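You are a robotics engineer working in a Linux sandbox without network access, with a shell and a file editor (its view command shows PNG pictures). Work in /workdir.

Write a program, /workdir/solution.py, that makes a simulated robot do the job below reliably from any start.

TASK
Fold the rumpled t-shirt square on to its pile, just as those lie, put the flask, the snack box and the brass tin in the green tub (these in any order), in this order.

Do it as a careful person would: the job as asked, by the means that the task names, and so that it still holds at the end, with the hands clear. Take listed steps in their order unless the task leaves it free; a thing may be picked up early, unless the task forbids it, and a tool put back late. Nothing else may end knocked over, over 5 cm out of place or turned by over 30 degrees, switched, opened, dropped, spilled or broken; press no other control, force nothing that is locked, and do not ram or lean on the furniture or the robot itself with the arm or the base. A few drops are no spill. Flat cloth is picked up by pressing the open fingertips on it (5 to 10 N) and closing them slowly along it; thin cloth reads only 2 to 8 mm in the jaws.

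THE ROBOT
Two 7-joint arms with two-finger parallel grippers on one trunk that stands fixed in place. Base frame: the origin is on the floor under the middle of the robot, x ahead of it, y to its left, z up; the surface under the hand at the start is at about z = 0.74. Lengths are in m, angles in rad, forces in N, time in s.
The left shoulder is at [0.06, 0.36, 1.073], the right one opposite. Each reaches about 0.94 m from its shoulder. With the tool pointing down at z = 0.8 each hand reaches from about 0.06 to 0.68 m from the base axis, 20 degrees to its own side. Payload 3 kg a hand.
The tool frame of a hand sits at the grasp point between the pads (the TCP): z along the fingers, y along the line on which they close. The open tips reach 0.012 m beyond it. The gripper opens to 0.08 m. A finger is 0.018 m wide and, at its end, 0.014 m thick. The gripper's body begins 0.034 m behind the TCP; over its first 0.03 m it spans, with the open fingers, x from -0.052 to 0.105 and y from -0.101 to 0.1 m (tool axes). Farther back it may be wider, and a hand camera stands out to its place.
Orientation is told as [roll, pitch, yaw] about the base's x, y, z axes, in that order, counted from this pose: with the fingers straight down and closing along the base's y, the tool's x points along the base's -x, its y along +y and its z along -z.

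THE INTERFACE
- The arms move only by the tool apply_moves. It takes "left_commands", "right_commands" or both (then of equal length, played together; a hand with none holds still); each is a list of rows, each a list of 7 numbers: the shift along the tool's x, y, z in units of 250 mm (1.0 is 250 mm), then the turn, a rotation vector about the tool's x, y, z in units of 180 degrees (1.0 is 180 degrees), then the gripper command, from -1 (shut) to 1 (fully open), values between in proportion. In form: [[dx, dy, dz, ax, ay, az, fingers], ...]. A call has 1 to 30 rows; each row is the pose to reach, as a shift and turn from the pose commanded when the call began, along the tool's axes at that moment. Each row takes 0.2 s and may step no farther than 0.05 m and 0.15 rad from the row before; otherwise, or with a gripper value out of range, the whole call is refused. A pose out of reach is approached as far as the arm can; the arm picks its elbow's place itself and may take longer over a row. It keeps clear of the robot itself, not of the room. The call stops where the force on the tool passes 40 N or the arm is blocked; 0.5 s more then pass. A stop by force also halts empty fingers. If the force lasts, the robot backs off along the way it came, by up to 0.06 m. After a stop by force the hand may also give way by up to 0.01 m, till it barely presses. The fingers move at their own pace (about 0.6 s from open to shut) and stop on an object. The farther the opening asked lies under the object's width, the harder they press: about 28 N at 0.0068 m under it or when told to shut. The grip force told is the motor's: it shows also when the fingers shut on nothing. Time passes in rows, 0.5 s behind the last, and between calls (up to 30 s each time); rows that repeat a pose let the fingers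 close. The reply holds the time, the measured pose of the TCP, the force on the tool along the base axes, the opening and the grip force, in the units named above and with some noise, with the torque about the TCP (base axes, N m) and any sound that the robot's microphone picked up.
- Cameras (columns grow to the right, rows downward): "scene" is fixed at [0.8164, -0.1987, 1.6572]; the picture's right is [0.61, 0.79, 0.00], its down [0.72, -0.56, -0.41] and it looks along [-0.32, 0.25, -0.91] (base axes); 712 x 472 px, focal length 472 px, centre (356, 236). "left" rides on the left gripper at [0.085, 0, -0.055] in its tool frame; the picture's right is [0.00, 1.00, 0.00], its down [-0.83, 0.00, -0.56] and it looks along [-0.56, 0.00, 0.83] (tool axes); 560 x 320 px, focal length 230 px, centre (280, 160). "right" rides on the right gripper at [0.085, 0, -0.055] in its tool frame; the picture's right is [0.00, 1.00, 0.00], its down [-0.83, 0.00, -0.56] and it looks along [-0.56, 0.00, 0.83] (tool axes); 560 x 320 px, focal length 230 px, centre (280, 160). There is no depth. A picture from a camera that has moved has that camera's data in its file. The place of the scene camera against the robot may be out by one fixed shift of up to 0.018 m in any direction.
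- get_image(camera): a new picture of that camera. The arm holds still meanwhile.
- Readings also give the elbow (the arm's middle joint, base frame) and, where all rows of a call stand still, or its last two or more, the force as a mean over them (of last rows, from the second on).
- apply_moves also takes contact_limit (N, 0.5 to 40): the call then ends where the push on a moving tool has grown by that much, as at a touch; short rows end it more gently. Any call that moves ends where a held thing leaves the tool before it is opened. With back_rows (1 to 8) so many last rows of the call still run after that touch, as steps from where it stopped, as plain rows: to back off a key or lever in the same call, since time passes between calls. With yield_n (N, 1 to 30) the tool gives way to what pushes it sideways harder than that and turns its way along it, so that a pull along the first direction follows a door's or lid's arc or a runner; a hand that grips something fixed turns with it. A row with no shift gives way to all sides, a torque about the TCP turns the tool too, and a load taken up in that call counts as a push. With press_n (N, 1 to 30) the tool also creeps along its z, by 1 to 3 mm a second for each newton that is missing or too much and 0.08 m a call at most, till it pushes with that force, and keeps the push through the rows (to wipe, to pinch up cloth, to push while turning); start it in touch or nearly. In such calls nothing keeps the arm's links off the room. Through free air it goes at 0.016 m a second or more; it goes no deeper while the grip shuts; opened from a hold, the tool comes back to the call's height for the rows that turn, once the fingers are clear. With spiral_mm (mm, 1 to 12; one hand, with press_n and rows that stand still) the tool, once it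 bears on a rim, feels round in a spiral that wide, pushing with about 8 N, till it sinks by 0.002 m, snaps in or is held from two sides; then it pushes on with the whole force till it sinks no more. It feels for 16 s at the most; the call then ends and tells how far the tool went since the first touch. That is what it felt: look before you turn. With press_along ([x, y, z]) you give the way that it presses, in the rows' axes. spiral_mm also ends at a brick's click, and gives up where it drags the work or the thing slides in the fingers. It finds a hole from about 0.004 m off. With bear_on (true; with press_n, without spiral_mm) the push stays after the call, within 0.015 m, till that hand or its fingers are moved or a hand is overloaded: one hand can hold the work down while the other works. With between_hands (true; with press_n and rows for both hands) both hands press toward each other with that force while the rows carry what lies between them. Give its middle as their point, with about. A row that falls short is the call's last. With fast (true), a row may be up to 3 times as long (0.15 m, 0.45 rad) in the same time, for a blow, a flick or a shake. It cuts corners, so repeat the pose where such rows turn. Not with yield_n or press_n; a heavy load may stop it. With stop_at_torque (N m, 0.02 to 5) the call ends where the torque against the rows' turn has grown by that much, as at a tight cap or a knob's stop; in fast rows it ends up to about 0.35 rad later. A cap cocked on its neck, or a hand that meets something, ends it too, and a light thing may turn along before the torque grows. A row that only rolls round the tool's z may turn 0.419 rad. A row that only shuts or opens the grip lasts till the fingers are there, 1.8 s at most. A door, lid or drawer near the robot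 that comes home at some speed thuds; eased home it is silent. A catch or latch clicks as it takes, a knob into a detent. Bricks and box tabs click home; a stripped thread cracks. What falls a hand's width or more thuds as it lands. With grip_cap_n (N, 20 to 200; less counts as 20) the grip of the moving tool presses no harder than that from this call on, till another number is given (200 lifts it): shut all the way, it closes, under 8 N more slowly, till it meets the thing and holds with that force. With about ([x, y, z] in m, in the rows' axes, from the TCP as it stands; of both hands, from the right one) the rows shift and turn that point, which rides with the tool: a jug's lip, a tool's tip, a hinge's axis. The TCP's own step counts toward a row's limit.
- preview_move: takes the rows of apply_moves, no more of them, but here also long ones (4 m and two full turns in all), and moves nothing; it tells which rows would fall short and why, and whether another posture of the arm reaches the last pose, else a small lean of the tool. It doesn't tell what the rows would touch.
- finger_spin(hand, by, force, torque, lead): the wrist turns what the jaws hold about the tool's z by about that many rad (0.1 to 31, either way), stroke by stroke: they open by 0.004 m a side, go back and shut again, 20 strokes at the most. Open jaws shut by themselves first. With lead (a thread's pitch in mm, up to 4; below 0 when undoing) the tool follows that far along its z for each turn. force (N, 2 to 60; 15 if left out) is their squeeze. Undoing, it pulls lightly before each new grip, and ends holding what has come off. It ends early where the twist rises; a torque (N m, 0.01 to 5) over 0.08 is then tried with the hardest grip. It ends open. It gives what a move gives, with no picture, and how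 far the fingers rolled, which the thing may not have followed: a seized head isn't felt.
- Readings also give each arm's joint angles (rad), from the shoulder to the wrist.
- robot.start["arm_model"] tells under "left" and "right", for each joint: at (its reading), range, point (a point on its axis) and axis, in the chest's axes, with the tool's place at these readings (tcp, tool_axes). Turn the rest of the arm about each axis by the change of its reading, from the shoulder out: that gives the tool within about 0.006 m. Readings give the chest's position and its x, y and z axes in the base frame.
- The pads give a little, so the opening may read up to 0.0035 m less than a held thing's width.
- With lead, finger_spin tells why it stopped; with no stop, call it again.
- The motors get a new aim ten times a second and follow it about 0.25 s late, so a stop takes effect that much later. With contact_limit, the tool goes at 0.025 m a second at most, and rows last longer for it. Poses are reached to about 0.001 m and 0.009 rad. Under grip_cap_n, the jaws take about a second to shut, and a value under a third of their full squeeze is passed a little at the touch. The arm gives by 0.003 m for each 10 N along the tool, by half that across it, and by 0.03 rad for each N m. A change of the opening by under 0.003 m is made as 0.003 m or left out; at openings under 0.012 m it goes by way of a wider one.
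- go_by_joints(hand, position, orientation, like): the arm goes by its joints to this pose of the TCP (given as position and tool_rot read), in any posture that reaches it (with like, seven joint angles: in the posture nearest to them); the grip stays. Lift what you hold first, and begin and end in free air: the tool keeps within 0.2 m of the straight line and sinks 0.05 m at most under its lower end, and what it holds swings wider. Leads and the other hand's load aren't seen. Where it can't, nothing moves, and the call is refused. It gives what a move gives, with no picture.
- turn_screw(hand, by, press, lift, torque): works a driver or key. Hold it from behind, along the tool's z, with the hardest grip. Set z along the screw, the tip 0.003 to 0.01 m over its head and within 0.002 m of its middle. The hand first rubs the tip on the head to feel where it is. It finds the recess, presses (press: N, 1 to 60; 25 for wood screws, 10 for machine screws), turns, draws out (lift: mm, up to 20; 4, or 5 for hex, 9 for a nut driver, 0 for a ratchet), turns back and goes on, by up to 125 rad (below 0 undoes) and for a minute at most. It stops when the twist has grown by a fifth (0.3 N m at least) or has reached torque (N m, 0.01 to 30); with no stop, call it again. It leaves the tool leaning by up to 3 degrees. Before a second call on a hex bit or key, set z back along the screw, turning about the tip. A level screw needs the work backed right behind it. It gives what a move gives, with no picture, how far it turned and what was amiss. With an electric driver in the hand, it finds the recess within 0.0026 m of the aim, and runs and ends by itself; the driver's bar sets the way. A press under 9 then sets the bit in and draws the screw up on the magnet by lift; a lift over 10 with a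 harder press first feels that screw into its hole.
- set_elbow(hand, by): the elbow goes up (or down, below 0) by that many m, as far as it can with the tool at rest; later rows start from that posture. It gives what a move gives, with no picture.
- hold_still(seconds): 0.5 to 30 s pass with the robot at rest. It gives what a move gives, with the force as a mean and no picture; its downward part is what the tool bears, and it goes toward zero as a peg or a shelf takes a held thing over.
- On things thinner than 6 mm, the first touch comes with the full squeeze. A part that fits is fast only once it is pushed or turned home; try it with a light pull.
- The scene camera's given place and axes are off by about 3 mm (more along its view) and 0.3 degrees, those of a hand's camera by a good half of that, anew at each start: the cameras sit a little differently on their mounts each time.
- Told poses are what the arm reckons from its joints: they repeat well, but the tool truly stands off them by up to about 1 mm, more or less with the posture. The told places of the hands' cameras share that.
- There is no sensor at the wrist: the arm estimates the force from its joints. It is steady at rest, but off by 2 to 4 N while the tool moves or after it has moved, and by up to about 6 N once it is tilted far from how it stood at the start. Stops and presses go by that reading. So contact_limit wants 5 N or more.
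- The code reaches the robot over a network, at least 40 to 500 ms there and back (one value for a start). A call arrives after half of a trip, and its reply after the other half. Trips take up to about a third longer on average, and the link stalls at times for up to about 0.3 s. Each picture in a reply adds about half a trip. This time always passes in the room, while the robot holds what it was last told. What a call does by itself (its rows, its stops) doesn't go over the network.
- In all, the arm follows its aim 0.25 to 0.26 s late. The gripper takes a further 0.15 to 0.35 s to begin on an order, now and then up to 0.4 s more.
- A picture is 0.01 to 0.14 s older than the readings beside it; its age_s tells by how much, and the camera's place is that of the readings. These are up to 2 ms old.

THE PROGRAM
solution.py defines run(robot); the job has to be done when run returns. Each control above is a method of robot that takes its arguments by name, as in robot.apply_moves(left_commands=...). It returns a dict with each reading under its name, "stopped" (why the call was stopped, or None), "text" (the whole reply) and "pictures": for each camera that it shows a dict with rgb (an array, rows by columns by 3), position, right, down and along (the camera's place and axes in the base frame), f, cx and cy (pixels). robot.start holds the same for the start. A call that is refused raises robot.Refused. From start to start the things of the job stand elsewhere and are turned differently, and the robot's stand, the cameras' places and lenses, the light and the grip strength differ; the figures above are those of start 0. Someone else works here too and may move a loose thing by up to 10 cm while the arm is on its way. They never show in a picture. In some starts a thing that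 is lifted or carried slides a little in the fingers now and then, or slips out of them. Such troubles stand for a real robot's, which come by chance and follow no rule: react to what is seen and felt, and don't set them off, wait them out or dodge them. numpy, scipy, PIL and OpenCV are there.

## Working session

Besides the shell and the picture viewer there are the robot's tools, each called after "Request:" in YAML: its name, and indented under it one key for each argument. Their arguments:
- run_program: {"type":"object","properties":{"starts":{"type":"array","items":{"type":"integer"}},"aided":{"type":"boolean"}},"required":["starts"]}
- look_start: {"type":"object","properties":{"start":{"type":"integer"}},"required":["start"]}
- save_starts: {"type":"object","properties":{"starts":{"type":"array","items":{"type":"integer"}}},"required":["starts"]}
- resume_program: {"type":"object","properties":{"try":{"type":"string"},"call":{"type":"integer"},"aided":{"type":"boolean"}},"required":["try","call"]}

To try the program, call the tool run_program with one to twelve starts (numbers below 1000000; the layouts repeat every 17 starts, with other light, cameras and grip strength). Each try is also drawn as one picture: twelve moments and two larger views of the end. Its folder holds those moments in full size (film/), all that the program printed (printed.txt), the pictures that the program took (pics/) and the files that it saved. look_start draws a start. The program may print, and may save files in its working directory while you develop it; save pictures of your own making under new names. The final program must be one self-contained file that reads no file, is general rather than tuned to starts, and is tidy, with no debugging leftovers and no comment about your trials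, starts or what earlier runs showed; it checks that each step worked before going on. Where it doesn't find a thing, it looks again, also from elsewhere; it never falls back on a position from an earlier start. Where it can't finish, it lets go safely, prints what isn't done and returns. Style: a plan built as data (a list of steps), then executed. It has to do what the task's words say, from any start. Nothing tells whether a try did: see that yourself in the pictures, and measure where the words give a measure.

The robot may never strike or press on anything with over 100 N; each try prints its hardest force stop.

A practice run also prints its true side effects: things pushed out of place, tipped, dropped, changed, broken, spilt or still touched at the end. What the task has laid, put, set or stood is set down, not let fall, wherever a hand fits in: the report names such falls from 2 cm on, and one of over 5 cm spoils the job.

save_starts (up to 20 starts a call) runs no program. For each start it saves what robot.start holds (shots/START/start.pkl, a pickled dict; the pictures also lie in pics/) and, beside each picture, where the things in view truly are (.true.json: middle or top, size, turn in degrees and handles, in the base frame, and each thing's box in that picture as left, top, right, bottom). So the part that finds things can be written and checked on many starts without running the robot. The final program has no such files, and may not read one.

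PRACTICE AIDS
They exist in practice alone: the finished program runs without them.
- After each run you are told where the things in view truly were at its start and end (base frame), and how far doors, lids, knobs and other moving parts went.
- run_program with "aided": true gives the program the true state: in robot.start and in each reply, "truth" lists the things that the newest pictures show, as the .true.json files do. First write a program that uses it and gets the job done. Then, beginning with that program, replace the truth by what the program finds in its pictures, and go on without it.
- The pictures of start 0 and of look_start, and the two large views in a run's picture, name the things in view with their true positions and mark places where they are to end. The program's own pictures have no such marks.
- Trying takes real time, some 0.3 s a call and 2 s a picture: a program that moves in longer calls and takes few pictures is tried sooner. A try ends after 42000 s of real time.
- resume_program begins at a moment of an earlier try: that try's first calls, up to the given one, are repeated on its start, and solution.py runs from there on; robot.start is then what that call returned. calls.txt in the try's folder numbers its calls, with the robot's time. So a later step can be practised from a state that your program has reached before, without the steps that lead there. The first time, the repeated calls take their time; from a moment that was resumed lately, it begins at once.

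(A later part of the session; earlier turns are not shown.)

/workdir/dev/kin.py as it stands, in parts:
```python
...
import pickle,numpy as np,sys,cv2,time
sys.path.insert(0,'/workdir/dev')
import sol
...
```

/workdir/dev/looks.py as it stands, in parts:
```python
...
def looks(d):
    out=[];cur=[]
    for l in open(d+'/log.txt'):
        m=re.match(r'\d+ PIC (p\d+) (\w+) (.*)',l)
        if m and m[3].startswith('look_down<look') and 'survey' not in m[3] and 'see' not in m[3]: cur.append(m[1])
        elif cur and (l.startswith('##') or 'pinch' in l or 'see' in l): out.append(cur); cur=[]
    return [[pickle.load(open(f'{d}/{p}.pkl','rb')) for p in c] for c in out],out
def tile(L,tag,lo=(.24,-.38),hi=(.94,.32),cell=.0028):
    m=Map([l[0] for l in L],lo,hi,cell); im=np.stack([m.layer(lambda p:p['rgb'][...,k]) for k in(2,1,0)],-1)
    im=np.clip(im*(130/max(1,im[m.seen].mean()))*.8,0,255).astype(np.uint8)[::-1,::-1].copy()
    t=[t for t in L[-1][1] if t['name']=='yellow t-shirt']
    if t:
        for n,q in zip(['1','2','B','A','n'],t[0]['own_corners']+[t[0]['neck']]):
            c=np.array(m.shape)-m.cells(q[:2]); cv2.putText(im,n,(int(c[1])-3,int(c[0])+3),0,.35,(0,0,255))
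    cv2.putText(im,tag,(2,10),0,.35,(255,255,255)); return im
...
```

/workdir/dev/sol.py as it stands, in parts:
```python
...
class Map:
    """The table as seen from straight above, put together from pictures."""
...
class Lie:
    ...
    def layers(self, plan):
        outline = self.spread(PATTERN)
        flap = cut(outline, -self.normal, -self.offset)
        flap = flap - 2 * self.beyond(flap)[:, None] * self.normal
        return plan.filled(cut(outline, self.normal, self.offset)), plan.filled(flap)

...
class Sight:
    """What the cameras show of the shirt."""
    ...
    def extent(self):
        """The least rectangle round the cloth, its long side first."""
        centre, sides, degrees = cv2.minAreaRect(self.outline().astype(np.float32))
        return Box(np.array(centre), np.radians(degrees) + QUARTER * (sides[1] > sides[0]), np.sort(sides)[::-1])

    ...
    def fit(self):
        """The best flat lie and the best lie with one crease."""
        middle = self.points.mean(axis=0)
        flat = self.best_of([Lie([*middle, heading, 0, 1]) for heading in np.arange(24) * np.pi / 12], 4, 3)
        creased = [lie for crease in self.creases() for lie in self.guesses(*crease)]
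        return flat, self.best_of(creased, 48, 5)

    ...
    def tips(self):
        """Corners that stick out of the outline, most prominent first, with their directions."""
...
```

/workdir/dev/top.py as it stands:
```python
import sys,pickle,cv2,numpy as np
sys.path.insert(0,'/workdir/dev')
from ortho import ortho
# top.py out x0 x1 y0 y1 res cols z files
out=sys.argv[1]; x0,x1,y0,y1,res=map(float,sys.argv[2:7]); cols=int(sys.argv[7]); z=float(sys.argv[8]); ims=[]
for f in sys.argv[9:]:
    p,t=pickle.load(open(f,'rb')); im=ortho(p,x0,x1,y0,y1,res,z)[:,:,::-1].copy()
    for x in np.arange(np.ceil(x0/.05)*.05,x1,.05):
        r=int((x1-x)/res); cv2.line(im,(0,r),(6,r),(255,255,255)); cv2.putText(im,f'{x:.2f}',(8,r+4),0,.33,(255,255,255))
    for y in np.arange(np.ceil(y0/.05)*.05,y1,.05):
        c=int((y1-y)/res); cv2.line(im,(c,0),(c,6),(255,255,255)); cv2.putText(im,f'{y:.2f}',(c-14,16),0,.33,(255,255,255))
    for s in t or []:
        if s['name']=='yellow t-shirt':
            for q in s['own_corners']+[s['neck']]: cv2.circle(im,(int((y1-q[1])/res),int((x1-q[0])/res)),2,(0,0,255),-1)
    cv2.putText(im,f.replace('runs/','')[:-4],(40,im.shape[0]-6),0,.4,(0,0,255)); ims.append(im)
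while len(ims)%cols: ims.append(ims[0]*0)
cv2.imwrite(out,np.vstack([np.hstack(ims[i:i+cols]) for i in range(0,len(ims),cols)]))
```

View /workdir/view/a.png

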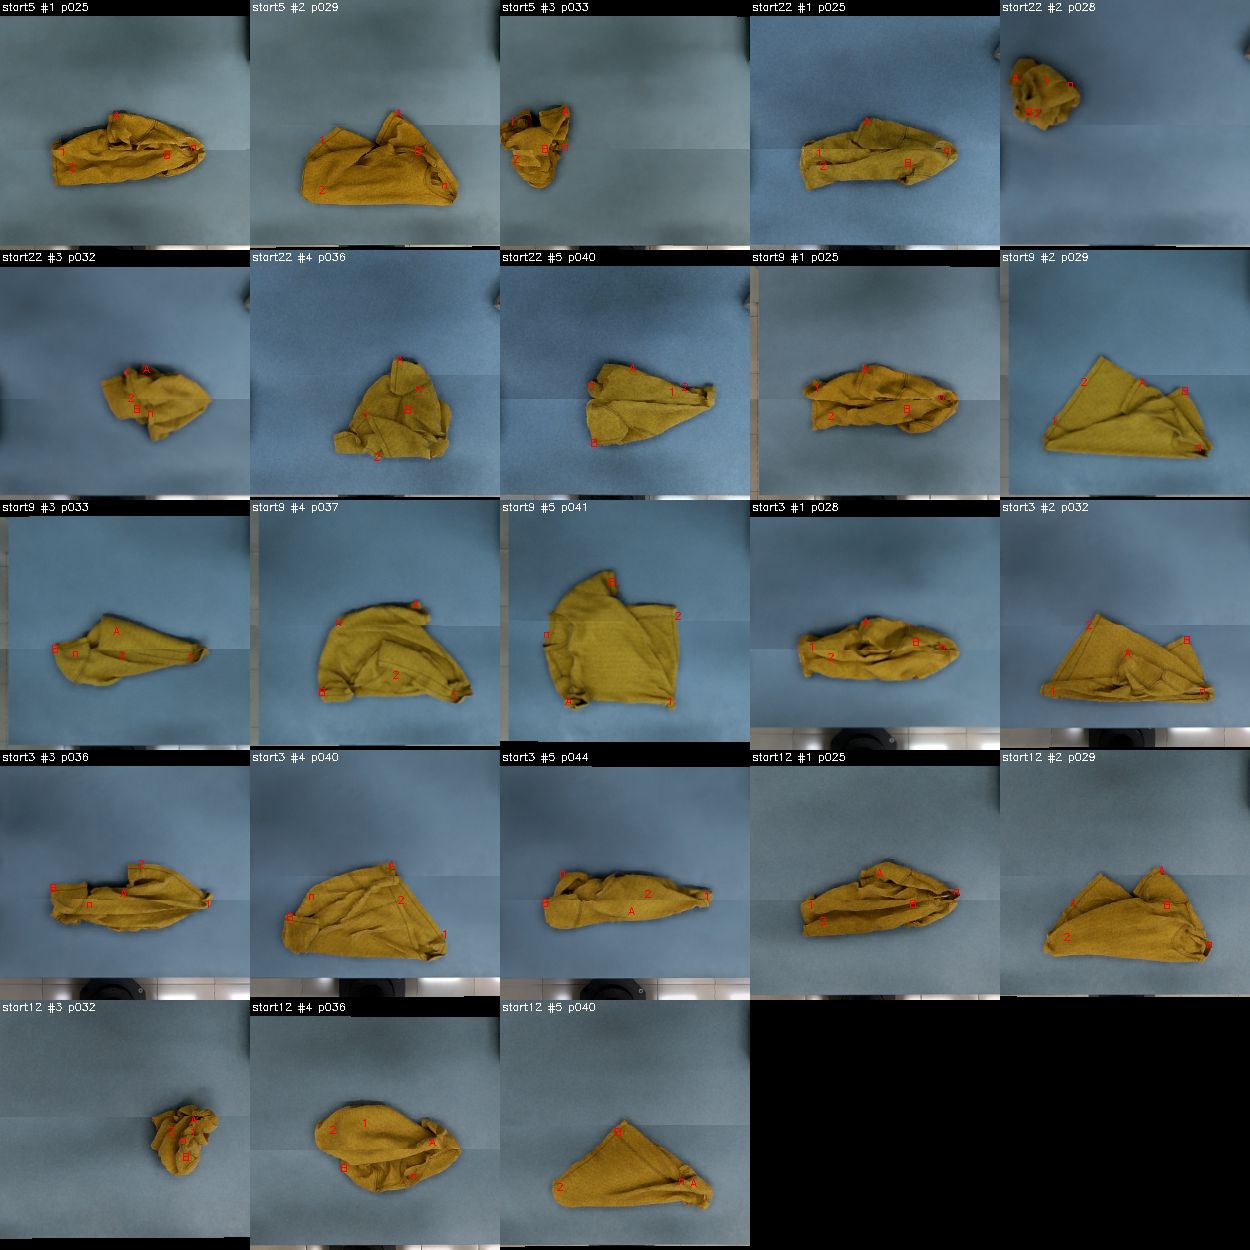

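```bash
cd /workdir/dev && cat > /tmp/h.py <<'E'
import sys; sys.path.insert(0,'/workdir/dev')
from looks import *
ims=[]
for s in(5,9,3):
    L=looks(f'/workdir/runs/013_start{s}')[0][0]; c=np.array([t for t in L[-1][1] if t['name']=='yellow t-shirt'][0]['centre'][:2])
    S=Sight([l[0] for l in L],c-.17,c+.17,[]); im=tile(L,str(s),c-.17,c+.17,.00085)
    for k,(p,d) in enumerate(S.tips()[:5]):
        q=(c+.17-p)/.00085; cv2.putText(im,str(k),(int(q[1])-4,int(q[0])+4),0,.5,(255,255,255))
    ims.append(im)
cv2.imwrite('/workdir/view/a.png',np.hstack(ims))
E
python3 /tmp/h.py; cd ..; sed -n '/OP draw/,/## look/p' runs/013_start9/log.txt | head -19 | cut -c1-150;  sed -n '/OP ends/,/## look/p' runs/013_start9/log.txt | head -24 | cut -c1-170
```

```text
## OP draw
  choice 0.3 {'right': [0.39, 0.0, 0.0]}
109 t=235.4/543 go_home<begin 6 |r 0.499 -0.340 1.030 F2 -1 1.2 w80.1
110 t=238.1/547 swing_out<begin 9 |l 0.396 0.645 1.030 F0 -1 1.6 w80.1
111 t=242.8/555 take_posture<begin 21 |r 0.500 -0.340 1.030 F0 0 0.4 w80.1
112 t=244.6/559 begin<_logged_begin 6 |r 0.528 -0.318 0.826 F0 -0 1.2 w30.4
113 t=246.8/595 _shot_play<pinch 5 |r 0.528 -0.318 0.758 F3 -1 5.8 w29.9
114 t=252.4/856 pinch<handle 1 |r 0.529 -0.318 0.758 F2 2 6.2 w3.9
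115 t=258.2/999 _shot_play<handle 22 |r 0.518 0.226 1.256 F-0 0 -0.7 w3.4
116 PIC p023 scene _shot_play<handle<perform
117 t=262.3/1094 _shot_play<handle 17 |r 0.521 -0.255 0.770 F1 0 0.0 w3.4
118 PIC p024 scene _shot_play<handle<perform
119 t=264.3/1137 handle<perform 1 |r 0.520 -0.255 0.769 F1 -0 -0.2 w20.3
120 t=266.3/1153 _shot_play<handle 7 |r 0.519 -0.295 0.850 F1 -0 -1.1 w20.3
  choice 0.2 {'left': [-3.14, 0.43, 0.0]}
121 t=269.2/1159 go_home<begin 6 |r 0.500 -0.339 1.029 F1 -1 0.6 w20.3
122 t=271.6/1165 swing_out<begin 9 |l 0.499 0.340 1.030 F2 1 -1.1 w80.1
123 t=272.3/1167 take_posture<begin 1 |l 0.500 0.340 1.030 F1 1 -1.1 w80.1
124 t=275.0/1174 begin<_logged_begin 10 |l 0.324 0.005 1.154 F-0 1 -1.1 w80.1
## OP ends
  choice 2.3 {'left': [-0.31, -0.29, 0.09], 'right': [0.19, 0.0, 0.0]}
128 t=283.0/1196 go_home<begin 10 |l 0.499 0.340 1.030 F0 -0 0.3 w80.1
129 t=287.7/1206 take_posture<begin J |l 0.499 0.340 1.030 F-0 -1 0.9 w80.1
130 t=292.7/1217 take_posture<begin J |r 0.500 -0.340 1.030 F1 1 -0.4 w20.3
131 t=295.8/1225 begin<_logged_begin 9 |l 0.543 0.143 0.828 F-0 -1 -0.2 w30.4 |r 0.518 -0.237 0.825 F1 -1 1.0 w30.4
132 t=297.4/1248 _shot_play<pinch 5 |l 0.544 0.142 0.759 F0 1 3.6 w30.4 |r 0.519 -0.238 0.757 F-0 -1 5.1 w30.4
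133 t=298.1/1268 pinch<handle 1 |l 0.544 0.142 0.758 F-0 2 5.7 w30.4 |r 0.519 -0.238 0.757 F-1 -2 8.7 w30.4
134 t=303.7/1437 pinch<handle 1 |l 0.544 0.142 0.758 F0 0 5.0 w4.2 |r 0.519 -0.238 0.757 F1 1 4.6 w3.4
135 t=306.9/1531 _shot_play<handle 12 |l 0.660 0.147 1.122 F-2 -1 -0.3 w3.9 |r 0.660 -0.226 1.122 F1 -0 0.4 w3.4
136 PIC p027 scene _shot_play<handle<perform
137 t=309.8/1593 tighten<handle 20 |l 0.660 0.184 1.123 F0 -4 -1.7 w4.2 |r 0.660 -0.264 1.122 F1 2 0.0 w3.4 !! ["stopped in row 11 (right hand): the force on the tool cha
138 t=314.5/1731 _shot_play<handle 20 |l 0.395 0.182 0.768 F1 -2 0.9 w4.2 |r 0.399 -0.260 0.767 F1 1 0.2 w3.4
139 PIC p028 scene _shot_play<handle<perform
140 t=315.8/1769 handle<perform 1 |l 0.395 0.182 0.768 F-1 -0 0.4 w20.0 |r 0.399 -0.261 0.767 F1 -1 0.2 w20.5
141 t=317.5/1796 _shot_play<handle 6 |l 0.356 0.181 0.848 F0 0 1.5 w20.0 |r 0.360 -0.259 0.848 F1 -0 -1.8 w20.3
  choice 0.8 {'right': [3.14, 0.43, -0.0]}
142 t=320.1/1801 go_home<begin 9 |l 0.500 0.341 1.031 F-1 -1 0.4 w20.0 |r 0.500 -0.341 1.031 F-1 1 -0.6 w20.3
143 t=325.2/1810 take_posture<begin J |r 0.500 -0.340 1.030 F1 1 0.6 w20.3
144 t=327.6/1815 begin<_logged_begin 9 |r 0.393 -0.040 1.155 F1 0 1.0 w80.1
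145 PIC p029 right look_down<look<_run_code
146 t=329.6/1820 _shot_play<look_down 7 |r 0.674 -0.041 1.155 F1 -0 0.6 w80.1
147 PIC p030 right look_down<look<_run_code
## look 0.596 0.913 area 0.082 {'own_corners': [[0.459, 0.169, 0.742], [0.568, 0.087, 0.742], [0.544, -0.197, 0.742], [0.569, -0.08, 0.753]], 'neck': [0.388, -0.237, 0.75
```

View /workdir/view/a.png

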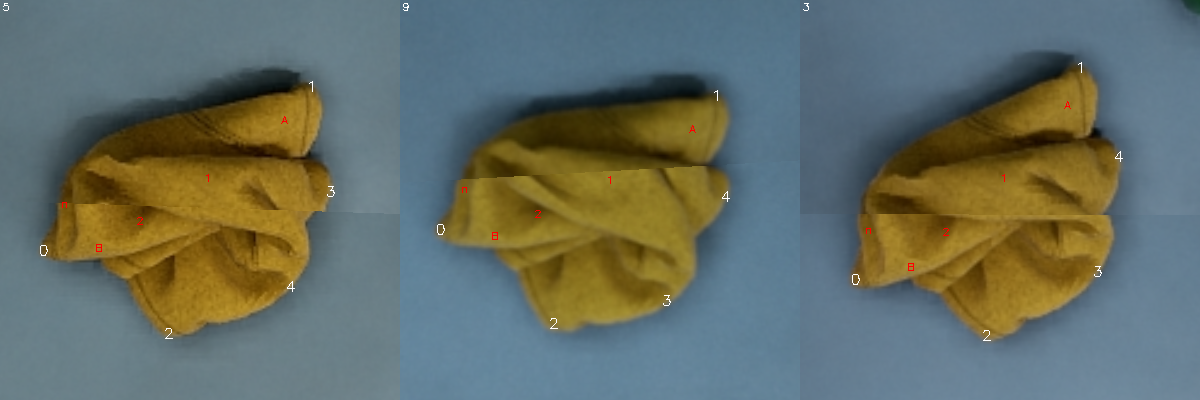

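```bash
cd /workdir/dev && cat > fits.py <<'E'
import sys; sys.path.insert(0,'/workdir/dev')
from looks import *
ims=[]; cell=float(sys.argv[2])
for a in sys.argv[3:]:
    d,_,sel=a.partition(':'); LL=looks('/workdir/runs/'+d)[0]
    for i in sel:
        L=LL[int(i)]; c=np.array([t for t in L[-1][1] if t['name']=='yellow t-shirt'][0]['centre'][:2])
        S=Sight([l[0] for l in L],c-[.33,.3],c+[.33,.3],[]); c=S.extent().centre; f,cr=S.fit(); R=.29; im=tile(L,f'{d[4:]} #{i} {f.match:.2f} {cr.match:.2f}',c-R,c+R,cell); m=Map([],c-R,c+R,cell)
        for lie,cols in [(cr,[(0,0,255),(255,0,255)])] if f.match<.72 else [(f,[(0,255,0)])]:
            for k,col in zip(lie.layers(m),cols): cv2.drawContours(im,cv2.findContours(k[::-1,::-1].astype(np.uint8),cv2.RETR_EXTERNAL,cv2.CHAIN_APPROX_NONE)[0],-1,col)
        ims.append(im)
H=min(i.shape[0] for i in ims); ims=[i[:H,:H] for i in ims]; cols=int(sys.argv[1])
while len(ims)%cols: ims.append(ims[0]*0)
cv2.imwrite('/workdir/view/a.png',np.vstack([np.hstack(ims[i:i+cols]) for i in range(0,len(ims),cols)]))
E
python3 fits.py 4 .0017 013_start9:245 013_start3:24 013_start12:25 013_start5:2; cd ..; awk '/OP side/{n++} n==2' runs/013_start9/log.txt | head -18 | cut -c1-170 | grep -v PIC;  awk '/OP side/{n++} n==1' runs/013_start12/log.txt | head -11 | cut -c1-170 | tail -5; grep -A3 "^156 " runs/013_start5/log.txt | cut -c1-400
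```

```text
## OP side
  choice 1.4 {'right': [1.19, -0.06, -0.14], 'left': [-2.58, -0.0, -0.0]}
190 t=440.8/3112 go_home<begin 10 |r 0.500 -0.341 1.030 F-0 0 0.0 w79.6
191 t=444.3/3120 take_posture<begin J |r 0.500 -0.341 1.030 F1 -0 0.1 w79.6
192 t=449.8/3132 take_posture<begin J |l 0.500 0.340 1.030 F-0 -0 -0.1 w20.3
193 t=453.7/3141 begin<_logged_begin 16 |l 0.632 -0.138 0.824 F0 1 -0.2 w30.2 |r 0.409 -0.275 0.828 F1 0 0.3 w29.9
194 t=455.3/3157 _shot_play<pinch 5 |l 0.632 -0.138 0.756 F0 1 5.4 w30.4 |r 0.409 -0.274 0.758 F1 -1 3.4 w29.9
195 t=456.0/3168 pinch<handle 1 |l 0.632 -0.138 0.756 F1 2 7.3 w30.4 |r 0.409 -0.274 0.757 F0 -1 5.3 w29.9
196 t=458.6/3216 pinch<handle 1 |l 0.632 -0.138 0.756 F0 1 7.9 w4.2 |r 0.409 -0.274 0.758 F0 -1 5.5 w3.1
197 t=463.1/3293 _shot_play<handle 16 |l 0.659 0.117 1.241 F-0 -1 0.9 w4.2 |r 0.660 -0.159 1.229 F-0 -0 0.5 w3.1
199 t=470.2/3445 _shot_play<handle 28 |l 0.371 0.118 0.768 F-0 0 0.2 w3.9 |r 0.384 -0.158 0.769 F2 0 1.7 w2.9
201 t=471.4/3468 handle<perform 1 |l 0.371 0.118 0.768 F-0 -0 0.1 w17.7 |r 0.384 -0.158 0.767 F1 0 1.2 w21.8
202 t=473.4/3514 _shot_play<handle 6 |l 0.332 0.117 0.847 F-0 -0 0.0 w17.7 |r 0.345 -0.156 0.847 F1 -0 0.0 w21.8
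  choice 0.4 {'right': [3.14, 0.43, -0.0]}
203 t=476.9/3526 go_home<begin 10 |l 0.500 0.339 1.030 F-0 -0 1.6 w17.7 |r 0.500 -0.340 1.030 F1 0 0.6 w21.8
204 t=480.0/3534 take_posture<begin J |r 0.500 -0.340 1.030 F0 0 0.5 w21.8
152 t=383.7/1945 _shot_play<pinch 5 |l 0.556 -0.151 0.756 F-2 0 -1.0 w29.6 |r 0.400 -0.245 0.756 F-0 0 4.9 w29.6
153 t=384.7/1963 pinch<handle 1 |l 0.556 -0.152 0.756 F-2 0 3.8 w29.6 |r 0.400 -0.245 0.755 F0 0 5.5 w29.6
154 t=390.6/2111 pinch<handle 1 |l 0.556 -0.152 0.756 F-2 -1 4.1 w3.6 |r 0.400 -0.245 0.756 F3 0 3.7 w3.6
155 t=394.5/2202 _shot_play<handle 18 |l 0.642 0.042 1.209 F-0 0 -4.0 w0.0 |r 0.564 -0.194 1.195 F1 1 -0.4 w3.6 !! ['stopped in row 15 (left hand): the held thing left th
156 PIC p031 scene _shot_play<handle<perform
156 t=365.2/2113 _shot_play<handle 17 |r 0.519 0.221 1.257 F0 -1 0.3 w2.4 !! ['right hand out of reach, approached as far as the arm can: row 17 (row 17: the arm would meet the other arm; short by 0.005 m and 0.017 rad)']
157 PIC p031 scene _shot_play<handle<perform
158 t=367.1/2149 _shot_play<handle 17 |r 0.518 0.221 1.252 F1 1 -0.2 w2.4 !! ['right hand out of reach, approached as far as the arm can: row 1 (row 1: the arm would meet the other arm; short by 0.037 m and 0.105 rad)']
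159 PIC p032 scene _shot_play<handle<perform
```

View /workdir/view/a.png

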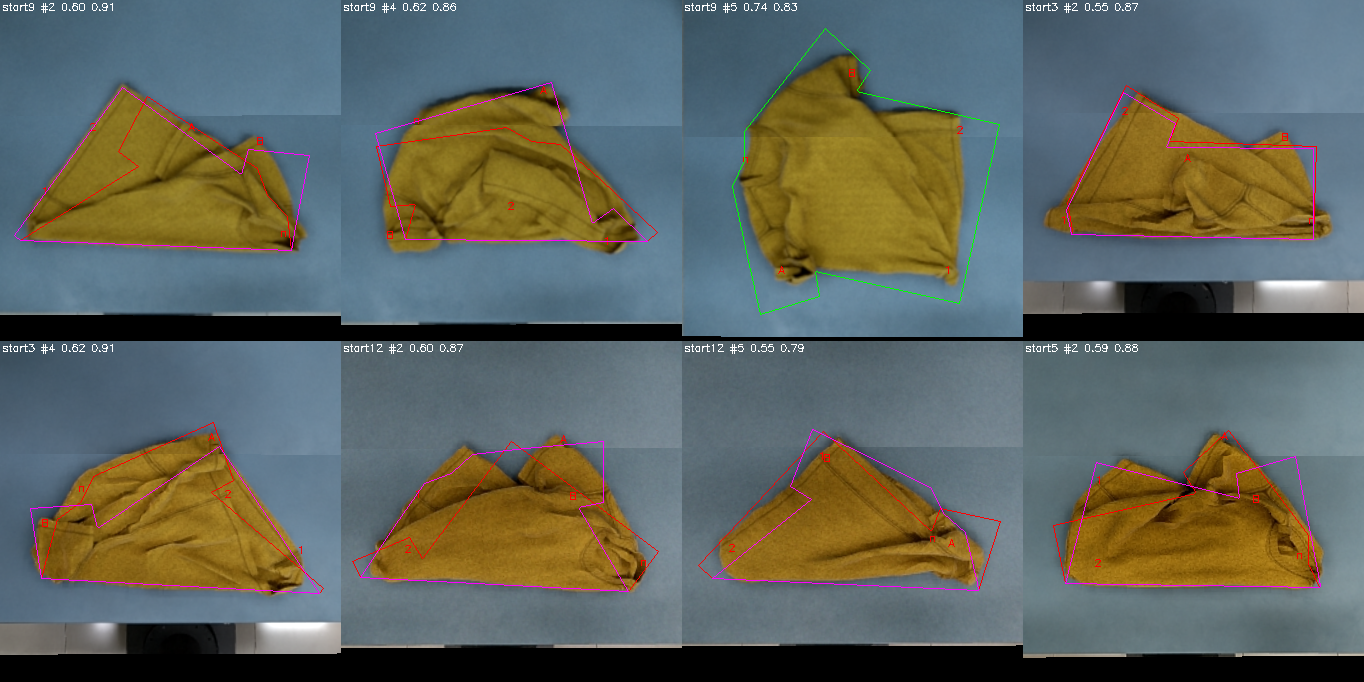

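```bash
cd /workdir && ls runs/007_start*/p0[345]*.pkl runs/005_start73/*.pkl | tr '\n' ' '; python3 dev/top.py view/a.png .22 .86 -.44 .2 .002 4 .743 runs/007_start*/p0[34]_laid*.pkl
```

```text
runs/005_start73/p01_hang_left.pkl runs/005_start73/p02_held_scene.pkl runs/005_start73/p03_laid_right.pkl runs/007_start22/p03_laid1_right.pkl runs/007_start22/p04_laid2_right.pkl runs/007_start39/p03_laid1_right.pkl runs/007_start39/p04_laid2_right.pkl runs/007_start39/p05_collar_right.pkl runs/007_start5/p03_laid1_right.pkl runs/007_start5/p04_laid2_right.pkl runs/007_start56/p03_laid1_right.pkl runs/007_start56/p04_laid2_right.pkl runs/007_start56/p05_collar_right.pkl 
```

View /workdir/view/a.png

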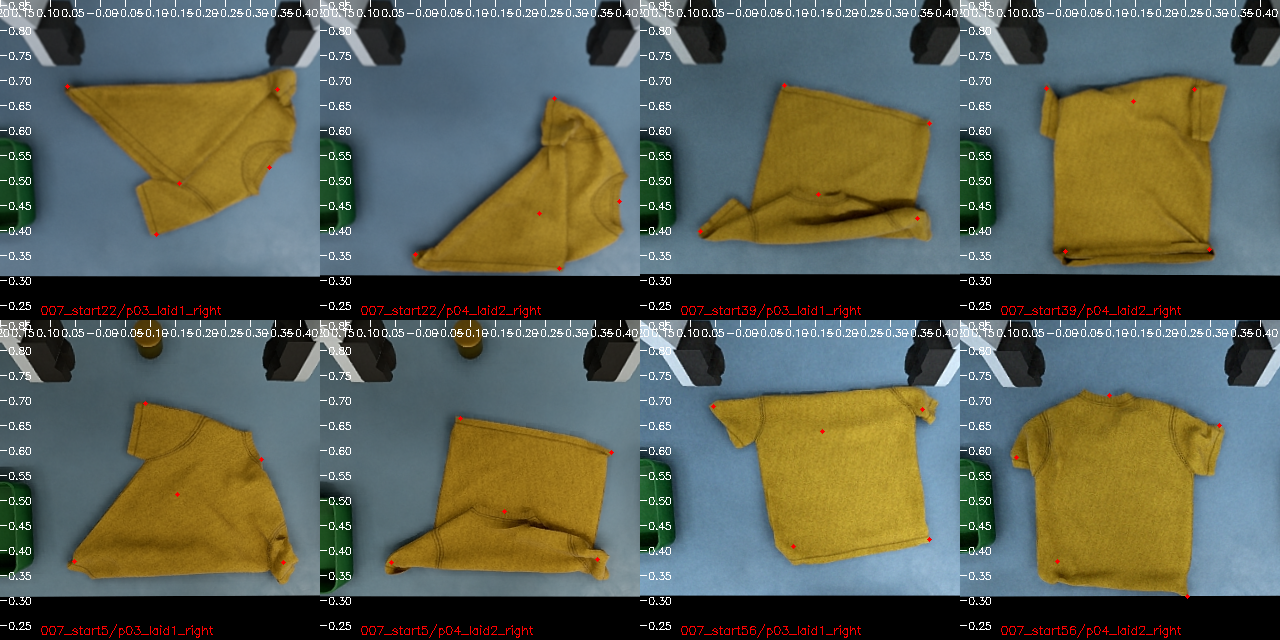

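```bash
cd /workdir && ls runs/007_start5/ | tr '\n' ' '; ls /tmp/*.py dev/ 2>/dev/null | tr '\n' ' '; grep -l "hang" /tmp/*.py runs/*/*.py 2>/dev/null; cut -c1-200 runs/007_start5/log.txt | head -30; python3 - <<'E'
import pickle,cv2,numpy as np,glob
ims=[pickle.load(open(f,'rb'))[0]['rgb'][...,::-1] for f in sorted(glob.glob('runs/007_start*/p01*.pkl'))]
print(len(ims)); cv2.imwrite('view/a.png',np.hstack([i[:,130:430] for i in ims]))
E
```

```text
VARIANT_2 calls.txt film film.png log.txt p01_hang_left.pkl p01_hang_left.png p02_hang_left.pkl p02_hang_left.png p03_laid1_right.pkl p03_laid1_right.png p04_laid2_right.pkl p04_laid2_right.png pics printed.txt solution.py /tmp/d2.py /tmp/dbg.py /tmp/h.py  dev/: both.sh cat.py data.py e_full.py e_survey.py fake.py fits.py fitview.py hook.py k_cloth.py k_cloth_v.py k_things.py kin.py lay.py looks.py mk.sh ortho.py sheet.py sol.py top.py tr.py xlib.py runs/005_start22/solution.py
runs/005_start39/solution.py
runs/005_start5/solution.py
runs/005_start56/solution.py
runs/005_start73/solution.py
runs/005_start90/solution.py
runs/007_start22/solution.py
runs/007_start39/solution.py
runs/007_start5/solution.py
runs/007_start56/solution.py
runs/009_start56/solution.py
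runs/011_start0/solution.py
runs/011_start1/solution.py
runs/011_start2/solution.py
runs/011_start3/solution.py
runs/011_start4/solution.py
runs/011_start5/solution.py
runs/011_start6/solution.py
runs/011_start7/solution.py
runs/011_start8/solution.py
runs/012_start10/solution.py
runs/012_start11/solution.py
runs/012_start12/solution.py
runs/012_start13/solution.py
runs/012_start14/solution.py
runs/012_start15/solution.py
runs/012_start16/solution.py
runs/012_start9/solution.py
runs/013_start1/solution.py
runs/013_start12/solution.py
runs/013_start22/solution.py
runs/013_start3/solution.py
runs/013_start5/solution.py
runs/013_start9/solution.py
[thing] t=2.3 real=5  | l [0.332 0.144 0.85 ] F=[0.5, -0.2, 1.1] w=0.0801 g=0.1 | r [ 0.495 -0.2    1.025] F=[0.7, 0.1, 0.0] w=0.0801 g=0.1
     [[0.515, -0.251, 0.741], [0.479, -0.194, 0.741], [0.456, -0.159, 0.745], [0.565, -0.317, 0.741]] [0.493, -0.13, 0.741] 0.813 0.24
[grip] t=4.1 real=9  | l [0.332 0.144 0.85 ] F=[0.7, -0.9, 0.2] w=0.0488 g=44.1 | r [ 0.495 -0.2    1.025] F=[0.5, 0.3, 0.2] w=0.0801 g=0.0
     [[0.515, -0.251, 0.741], [0.479, -0.194, 0.741], [0.456, -0.159, 0.745], [0.565, -0.317, 0.741]] [0.493, -0.13, 0.741] 0.813 0.24
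[thing] t=8.2 real=19  | l [0.62  0.45  0.851] F=[0.8, -1.1, -2.3] w=0.0488 g=43.6 | r [ 0.495 -0.2    1.025] F=[0.3, -0.3, 0.5] w=0.0801 g=0.1
     [[0.515, -0.251, 0.741], [0.479, -0.194, 0.741], [0.456, -0.159, 0.745], [0.565, -0.317, 0.741]] [0.493, -0.13, 0.741] 0.813 0.24
[grip] t=9.4 real=23  | l [0.62  0.45  0.851] F=[1.3, -0.4, 0.1] w=0.0799 g=0.1 | r [ 0.495 -0.2    1.025] F=[0.1, -0.3, 0.5] w=0.0801 g=0.1
     [[0.515, -0.251, 0.741], [0.479, -0.194, 0.741], [0.456, -0.159, 0.745], [0.565, -0.317, 0.741]] [0.493, -0.13, 0.741] 0.813 0.24
[thing] t=10.9 real=25  | l [0.62  0.45  1.001] F=[1.0, 0.6, -1.6] w=0.0799 g=0.0 | r [ 0.495 -0.2    1.025] F=[0.1, 0.7, 0.0] w=0.0801 g=0.0
     [[0.515, -0.251, 0.741], [0.479, -0.194, 0.741], [0.456, -0.159, 0.745], [0.565, -0.317, 0.741]] [0.493, -0.13, 0.741] 0.813 0.24
[thing] t=15.2 real=34  | l [ 0.388 -0.044  0.76 ] F=[-0.3, -0.5, 1.2] w=0.0799 g=0.1 | r [ 0.495 -0.2    1.025] F=[0.9, 0.8, -1.4] w=0.0801 g=0.1
     [[0.515, -0.251, 0.741], [0.479, -0.194, 0.741], [0.456, -0.159, 0.745], [0.565, -0.317, 0.741]] [0.493, -0.13, 0.741] 0.813 0.24
[grip] t=17.2 real=39  | l [ 0.389 -0.043  0.76 ] F=[-0.2, 0.2, 1.2] w=0.0499 g=44.3 | r [ 0.495 -0.2    1.025] F=[1.0, 0.6, -1.4] w=0.0801 g=0.2
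     [[0.515, -0.251, 0.741], [0.479, -0.194, 0.741], [0.456, -0.159, 0.745], [0.565, -0.317, 0.741]] [0.493, -0.13, 0.741] 0.813 0.24
[thing] t=22.1 real=54  | l [0.68  0.3   0.762] F=[0.9, 0.7, -0.3] w=0.0499 g=43.1 | r [ 0.495 -0.2    1.025] F=[1.4, 0.7, -0.5] w=0.0801 g=0.0
     [[0.515, -0.251, 0.741], [0.479, -0.194, 0.741], [0.456, -0.159, 0.745], [0.565, -0.317, 0.741]] [0.493, -0.13, 0.741] 0.813 0.24
[grip] t=23.3 real=57  | l [0.68  0.3   0.761] F=[0.4, 1.0, 0.3] w=0.0801 g=0.1 | r [ 0.495 -0.2    1.025] F=[1.4, 0.8, -0.3] w=0.0801 g=0.0
     [[0.515, -0.251, 0.741], [0.479, -0.194, 0.741], [0.456, -0.159, 0.745], [0.565, -0.317, 0.741]] [0.493, -0.13, 0.741] 0.813 0.24
[thing] t=25.2 real=61  | l [0.68 0.3  1.  ] F=[0.2, -0.1, -1.2] w=0.0801 g=0.0 | r [ 0.495 -0.2    1.025] F=[0.8, 0.0, 0.4] w=0.0801 g=0.0
     [[0.515, -0.251, 0.741], [0.479, -0.194, 0.741], [0.456, -0.159, 0.745], [0.565, -0.317, 0.741]] [0.493, -0.13, 0.741] 0.813 0.24
[thing] t=28.6 real=68  | l [ 0.733 -0.046  0.765] F=[0.7, 0.1, 0.1] w=0.0801 g=0.2 | r [ 0.495 -0.199  1.025] F=[0.1, -1.0, -0.4] w=0.0801 g=0.1
     [[0.515, -0.251, 0.741], [0.479, -0.194, 0.741], [0.456, -0.159, 0.745], [0.565, -0.317, 0.741]] [0.493, -0.13, 0.741] 0.813 0.24
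[grip] t=30.1 real=71  | l [ 0.733 -0.046  0.765] F=[0.6, 0.1, 0.7] w=0.044 g=0.2 | r [ 0.495 -0.199  1.025] F=[-0.1, -1.0, -0.3] w=0.0801 g=0.0
     [[0.515, -0.251, 0.741], [0.479, -0.194, 0.741], [0.456, -0.159, 0.745], [0.565, -0.317, 0.741]] [0.493, -0.13, 0.741] 0.813 0.24
[thing] t=35.0 real=81  | l [0.78  0.38  0.766] F=[0.7, -0.8, 0.7] w=0.044 g=0.1 | r [ 0.495 -0.2    1.025] F=[0.0, -0.4, -0.4] w=0.0801 g=0.0
     [[0.515, -0.251, 0.741], [0.479, -0.194, 0.741], [0.456, -0.159, 0.745], [0.565, -0.317, 0.741]] [0.493, -0.13, 0.741] 0.813 0.24
[grip] t=36.3 real=84  | l [0.78  0.38  0.766] F=[0.7, -0.9, 1.0] w=0.0801 g=0.1 | r [ 0.495 -0.2    1.025] F=[0.0, -0.4, -0.5] w=0.0801 g=0.1
     [[0.515, -0.251, 0.741], [0.479, -0.194, 0.741], [0.456, -0.159, 0.745], [0.565, -0.317, 0.741]] [0.493, -0.13, 0.741] 0.813 0.24
[thing] t=38.1 real=88  | l [0.78  0.381 1.   ] F=[1.7, -0.8, 0.0] w=0.0801 g=0.0 | r [ 0.495 -0.2    1.025] F=[0.3, -0.4, -0.7] w=0.0801 g=0.2
     [[0.515, -0.251, 0.741], [0.479, -0.194, 0.741], [0.456, -0.159, 0.745], [0.565, -0.317, 0.741]] [0.493, -0.13, 0.741] 0.813 0.24
4
```

View /workdir/view/a.png

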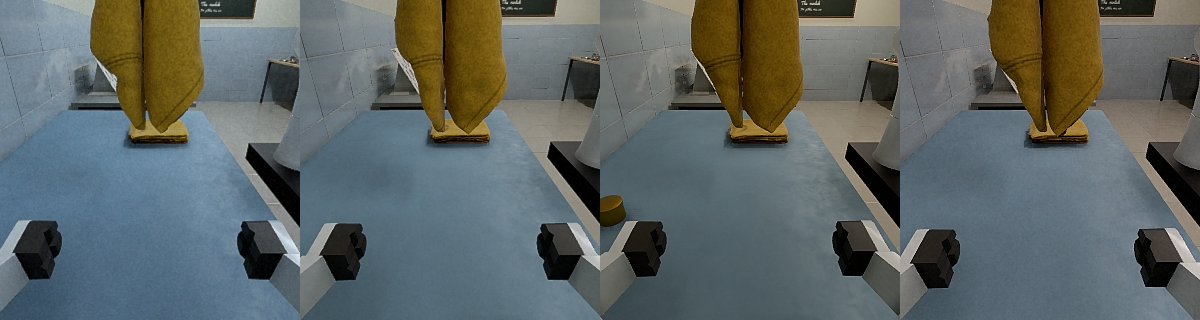

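```bash
cd /workdir && sed -n '/^def run/,$p' runs/007_start5/solution.py | cut -c1-220; grep -v "^     " runs/007_start5/log.txt | sed -n '/pinch\|lift/,$p' | cut -c1-60 | tr '\n' ';' | cut -c1-1500
```

```text
def run(robot):
    v=variant(); x=X(robot); clear5(x)
    x.go('wait',left=([.52,.2,1.0],frame([0,-1,0.1],[0,0,1])))
    pinch2(x,{'right':pinch(x,'right',3,np.pi/4)})
    p=x.cmd['right'][0]
    x.go('lift',right=[(p+[0,0,.1],None),([.52,-.17,1.35],down(0,.5,np.pi/2))])
    x.grip({'right':[-1]*3},'settle')
    x.pic('left','hang')
    p=x.corner(2 if v<2 else 1); Q=frame([0,-1,0.],[0,0,1])
    x.go('air',left=[(p+[0,.1,.012],Q,0.)])
    x.pic('left','hang')
    p=x.corner(2 if v<2 else 1)
    x.go('air',left=[(p+[0,-.002,.012],Q)])
    x.grip({'left':[-1]})
    span=np.linalg.norm(x.cmd['left'][0]-x.cmd['right'][0]); x.log('span',span)
    if v in(0,2): lay2(x,span,.3,.72,.38,0)
    else: lay2(x,span,.3,.36,.68,0)
    look(x,'laid1')
    if v<2: hem(x); lay2(x,.272,.38,.74,.35,HP)
    if v==2: pair(x,2,3,0,.01); lay2(x,.4,.3,.72,.38,0)
    if v==3: pair(x,0,1,HP,.015); lay2(x,.27,.38,.74,.35,HP)
    look(x,'laid2')
    if v<2:
        x.go('close',right=x.lookpose((.66,-.15),.22)); x.pic('right','collar')
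[lift] t=53.9 real=350  | l [0.52 0.2  1.  ] F=[0.8, 0.1, 1.;[settle] t=55.1 real=371  | l [0.52 0.2  1.  ] F=[1.2, 0.3, ;pic left hang;[air] t=57.1 real=404  | l [ 0.481 -0.01   0.944] F=[1.3, -0;pic left hang;[air] t=58.7 real=432  | l [ 0.48  -0.108  0.945] F=[0.7, -0;[grip] t=64.4 real=519  | l [ 0.48  -0.109  0.945] F=[0.3, -;span 0.4115167068297471;[stretch] t=67.9 real=591  | l [0.72  0.056 1.06 ] F=[2.6, -;  SHORT left [0.003 0.001 0.01 ] [];[lay] t=70.8 real=645  | l [0.383 0.056 0.775] F=[6.8, -1.0,;[open] t=72.9 real=684  | l [0.383 0.057 0.776] F=[-0.7, -1.;  SHORT left [-0.002  0.01  -0.021] [];[away] t=76.8 real=739  | l [0.498 0.31  1.059] F=[1.4, -0.9;pic right laid1;[over] t=80.6 real=791  | l [ 0.684 -0.094  0.755] F=[1.7, -;[grip] t=83.1 real=857  | l [ 0.684 -0.094  0.755] F=[0.1, -;[up] t=85.2 real=928  | l [ 0.684 -0.093  0.874] F=[0.4, -1.;[stretch] t=88.5 real=1057  | l [0.719 0.05  1.06 ] F=[-0.6,;  SHORT left [0.001 0.001 0.008] [];[lay] t=91.5 real=1125  | l [0.381 0.051 0.773] F=[2.6, -1.5;[open] t=99.0 real=1272  | l [0.38  0.051 0.773] F=[0.8, -1.;  SHORT left [-0.001  0.013 -0.018] [];[away] t=102.2 real=1297  | l [0.499 0.312 1.062] F=[1.2, -0;pic right laid2;
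```

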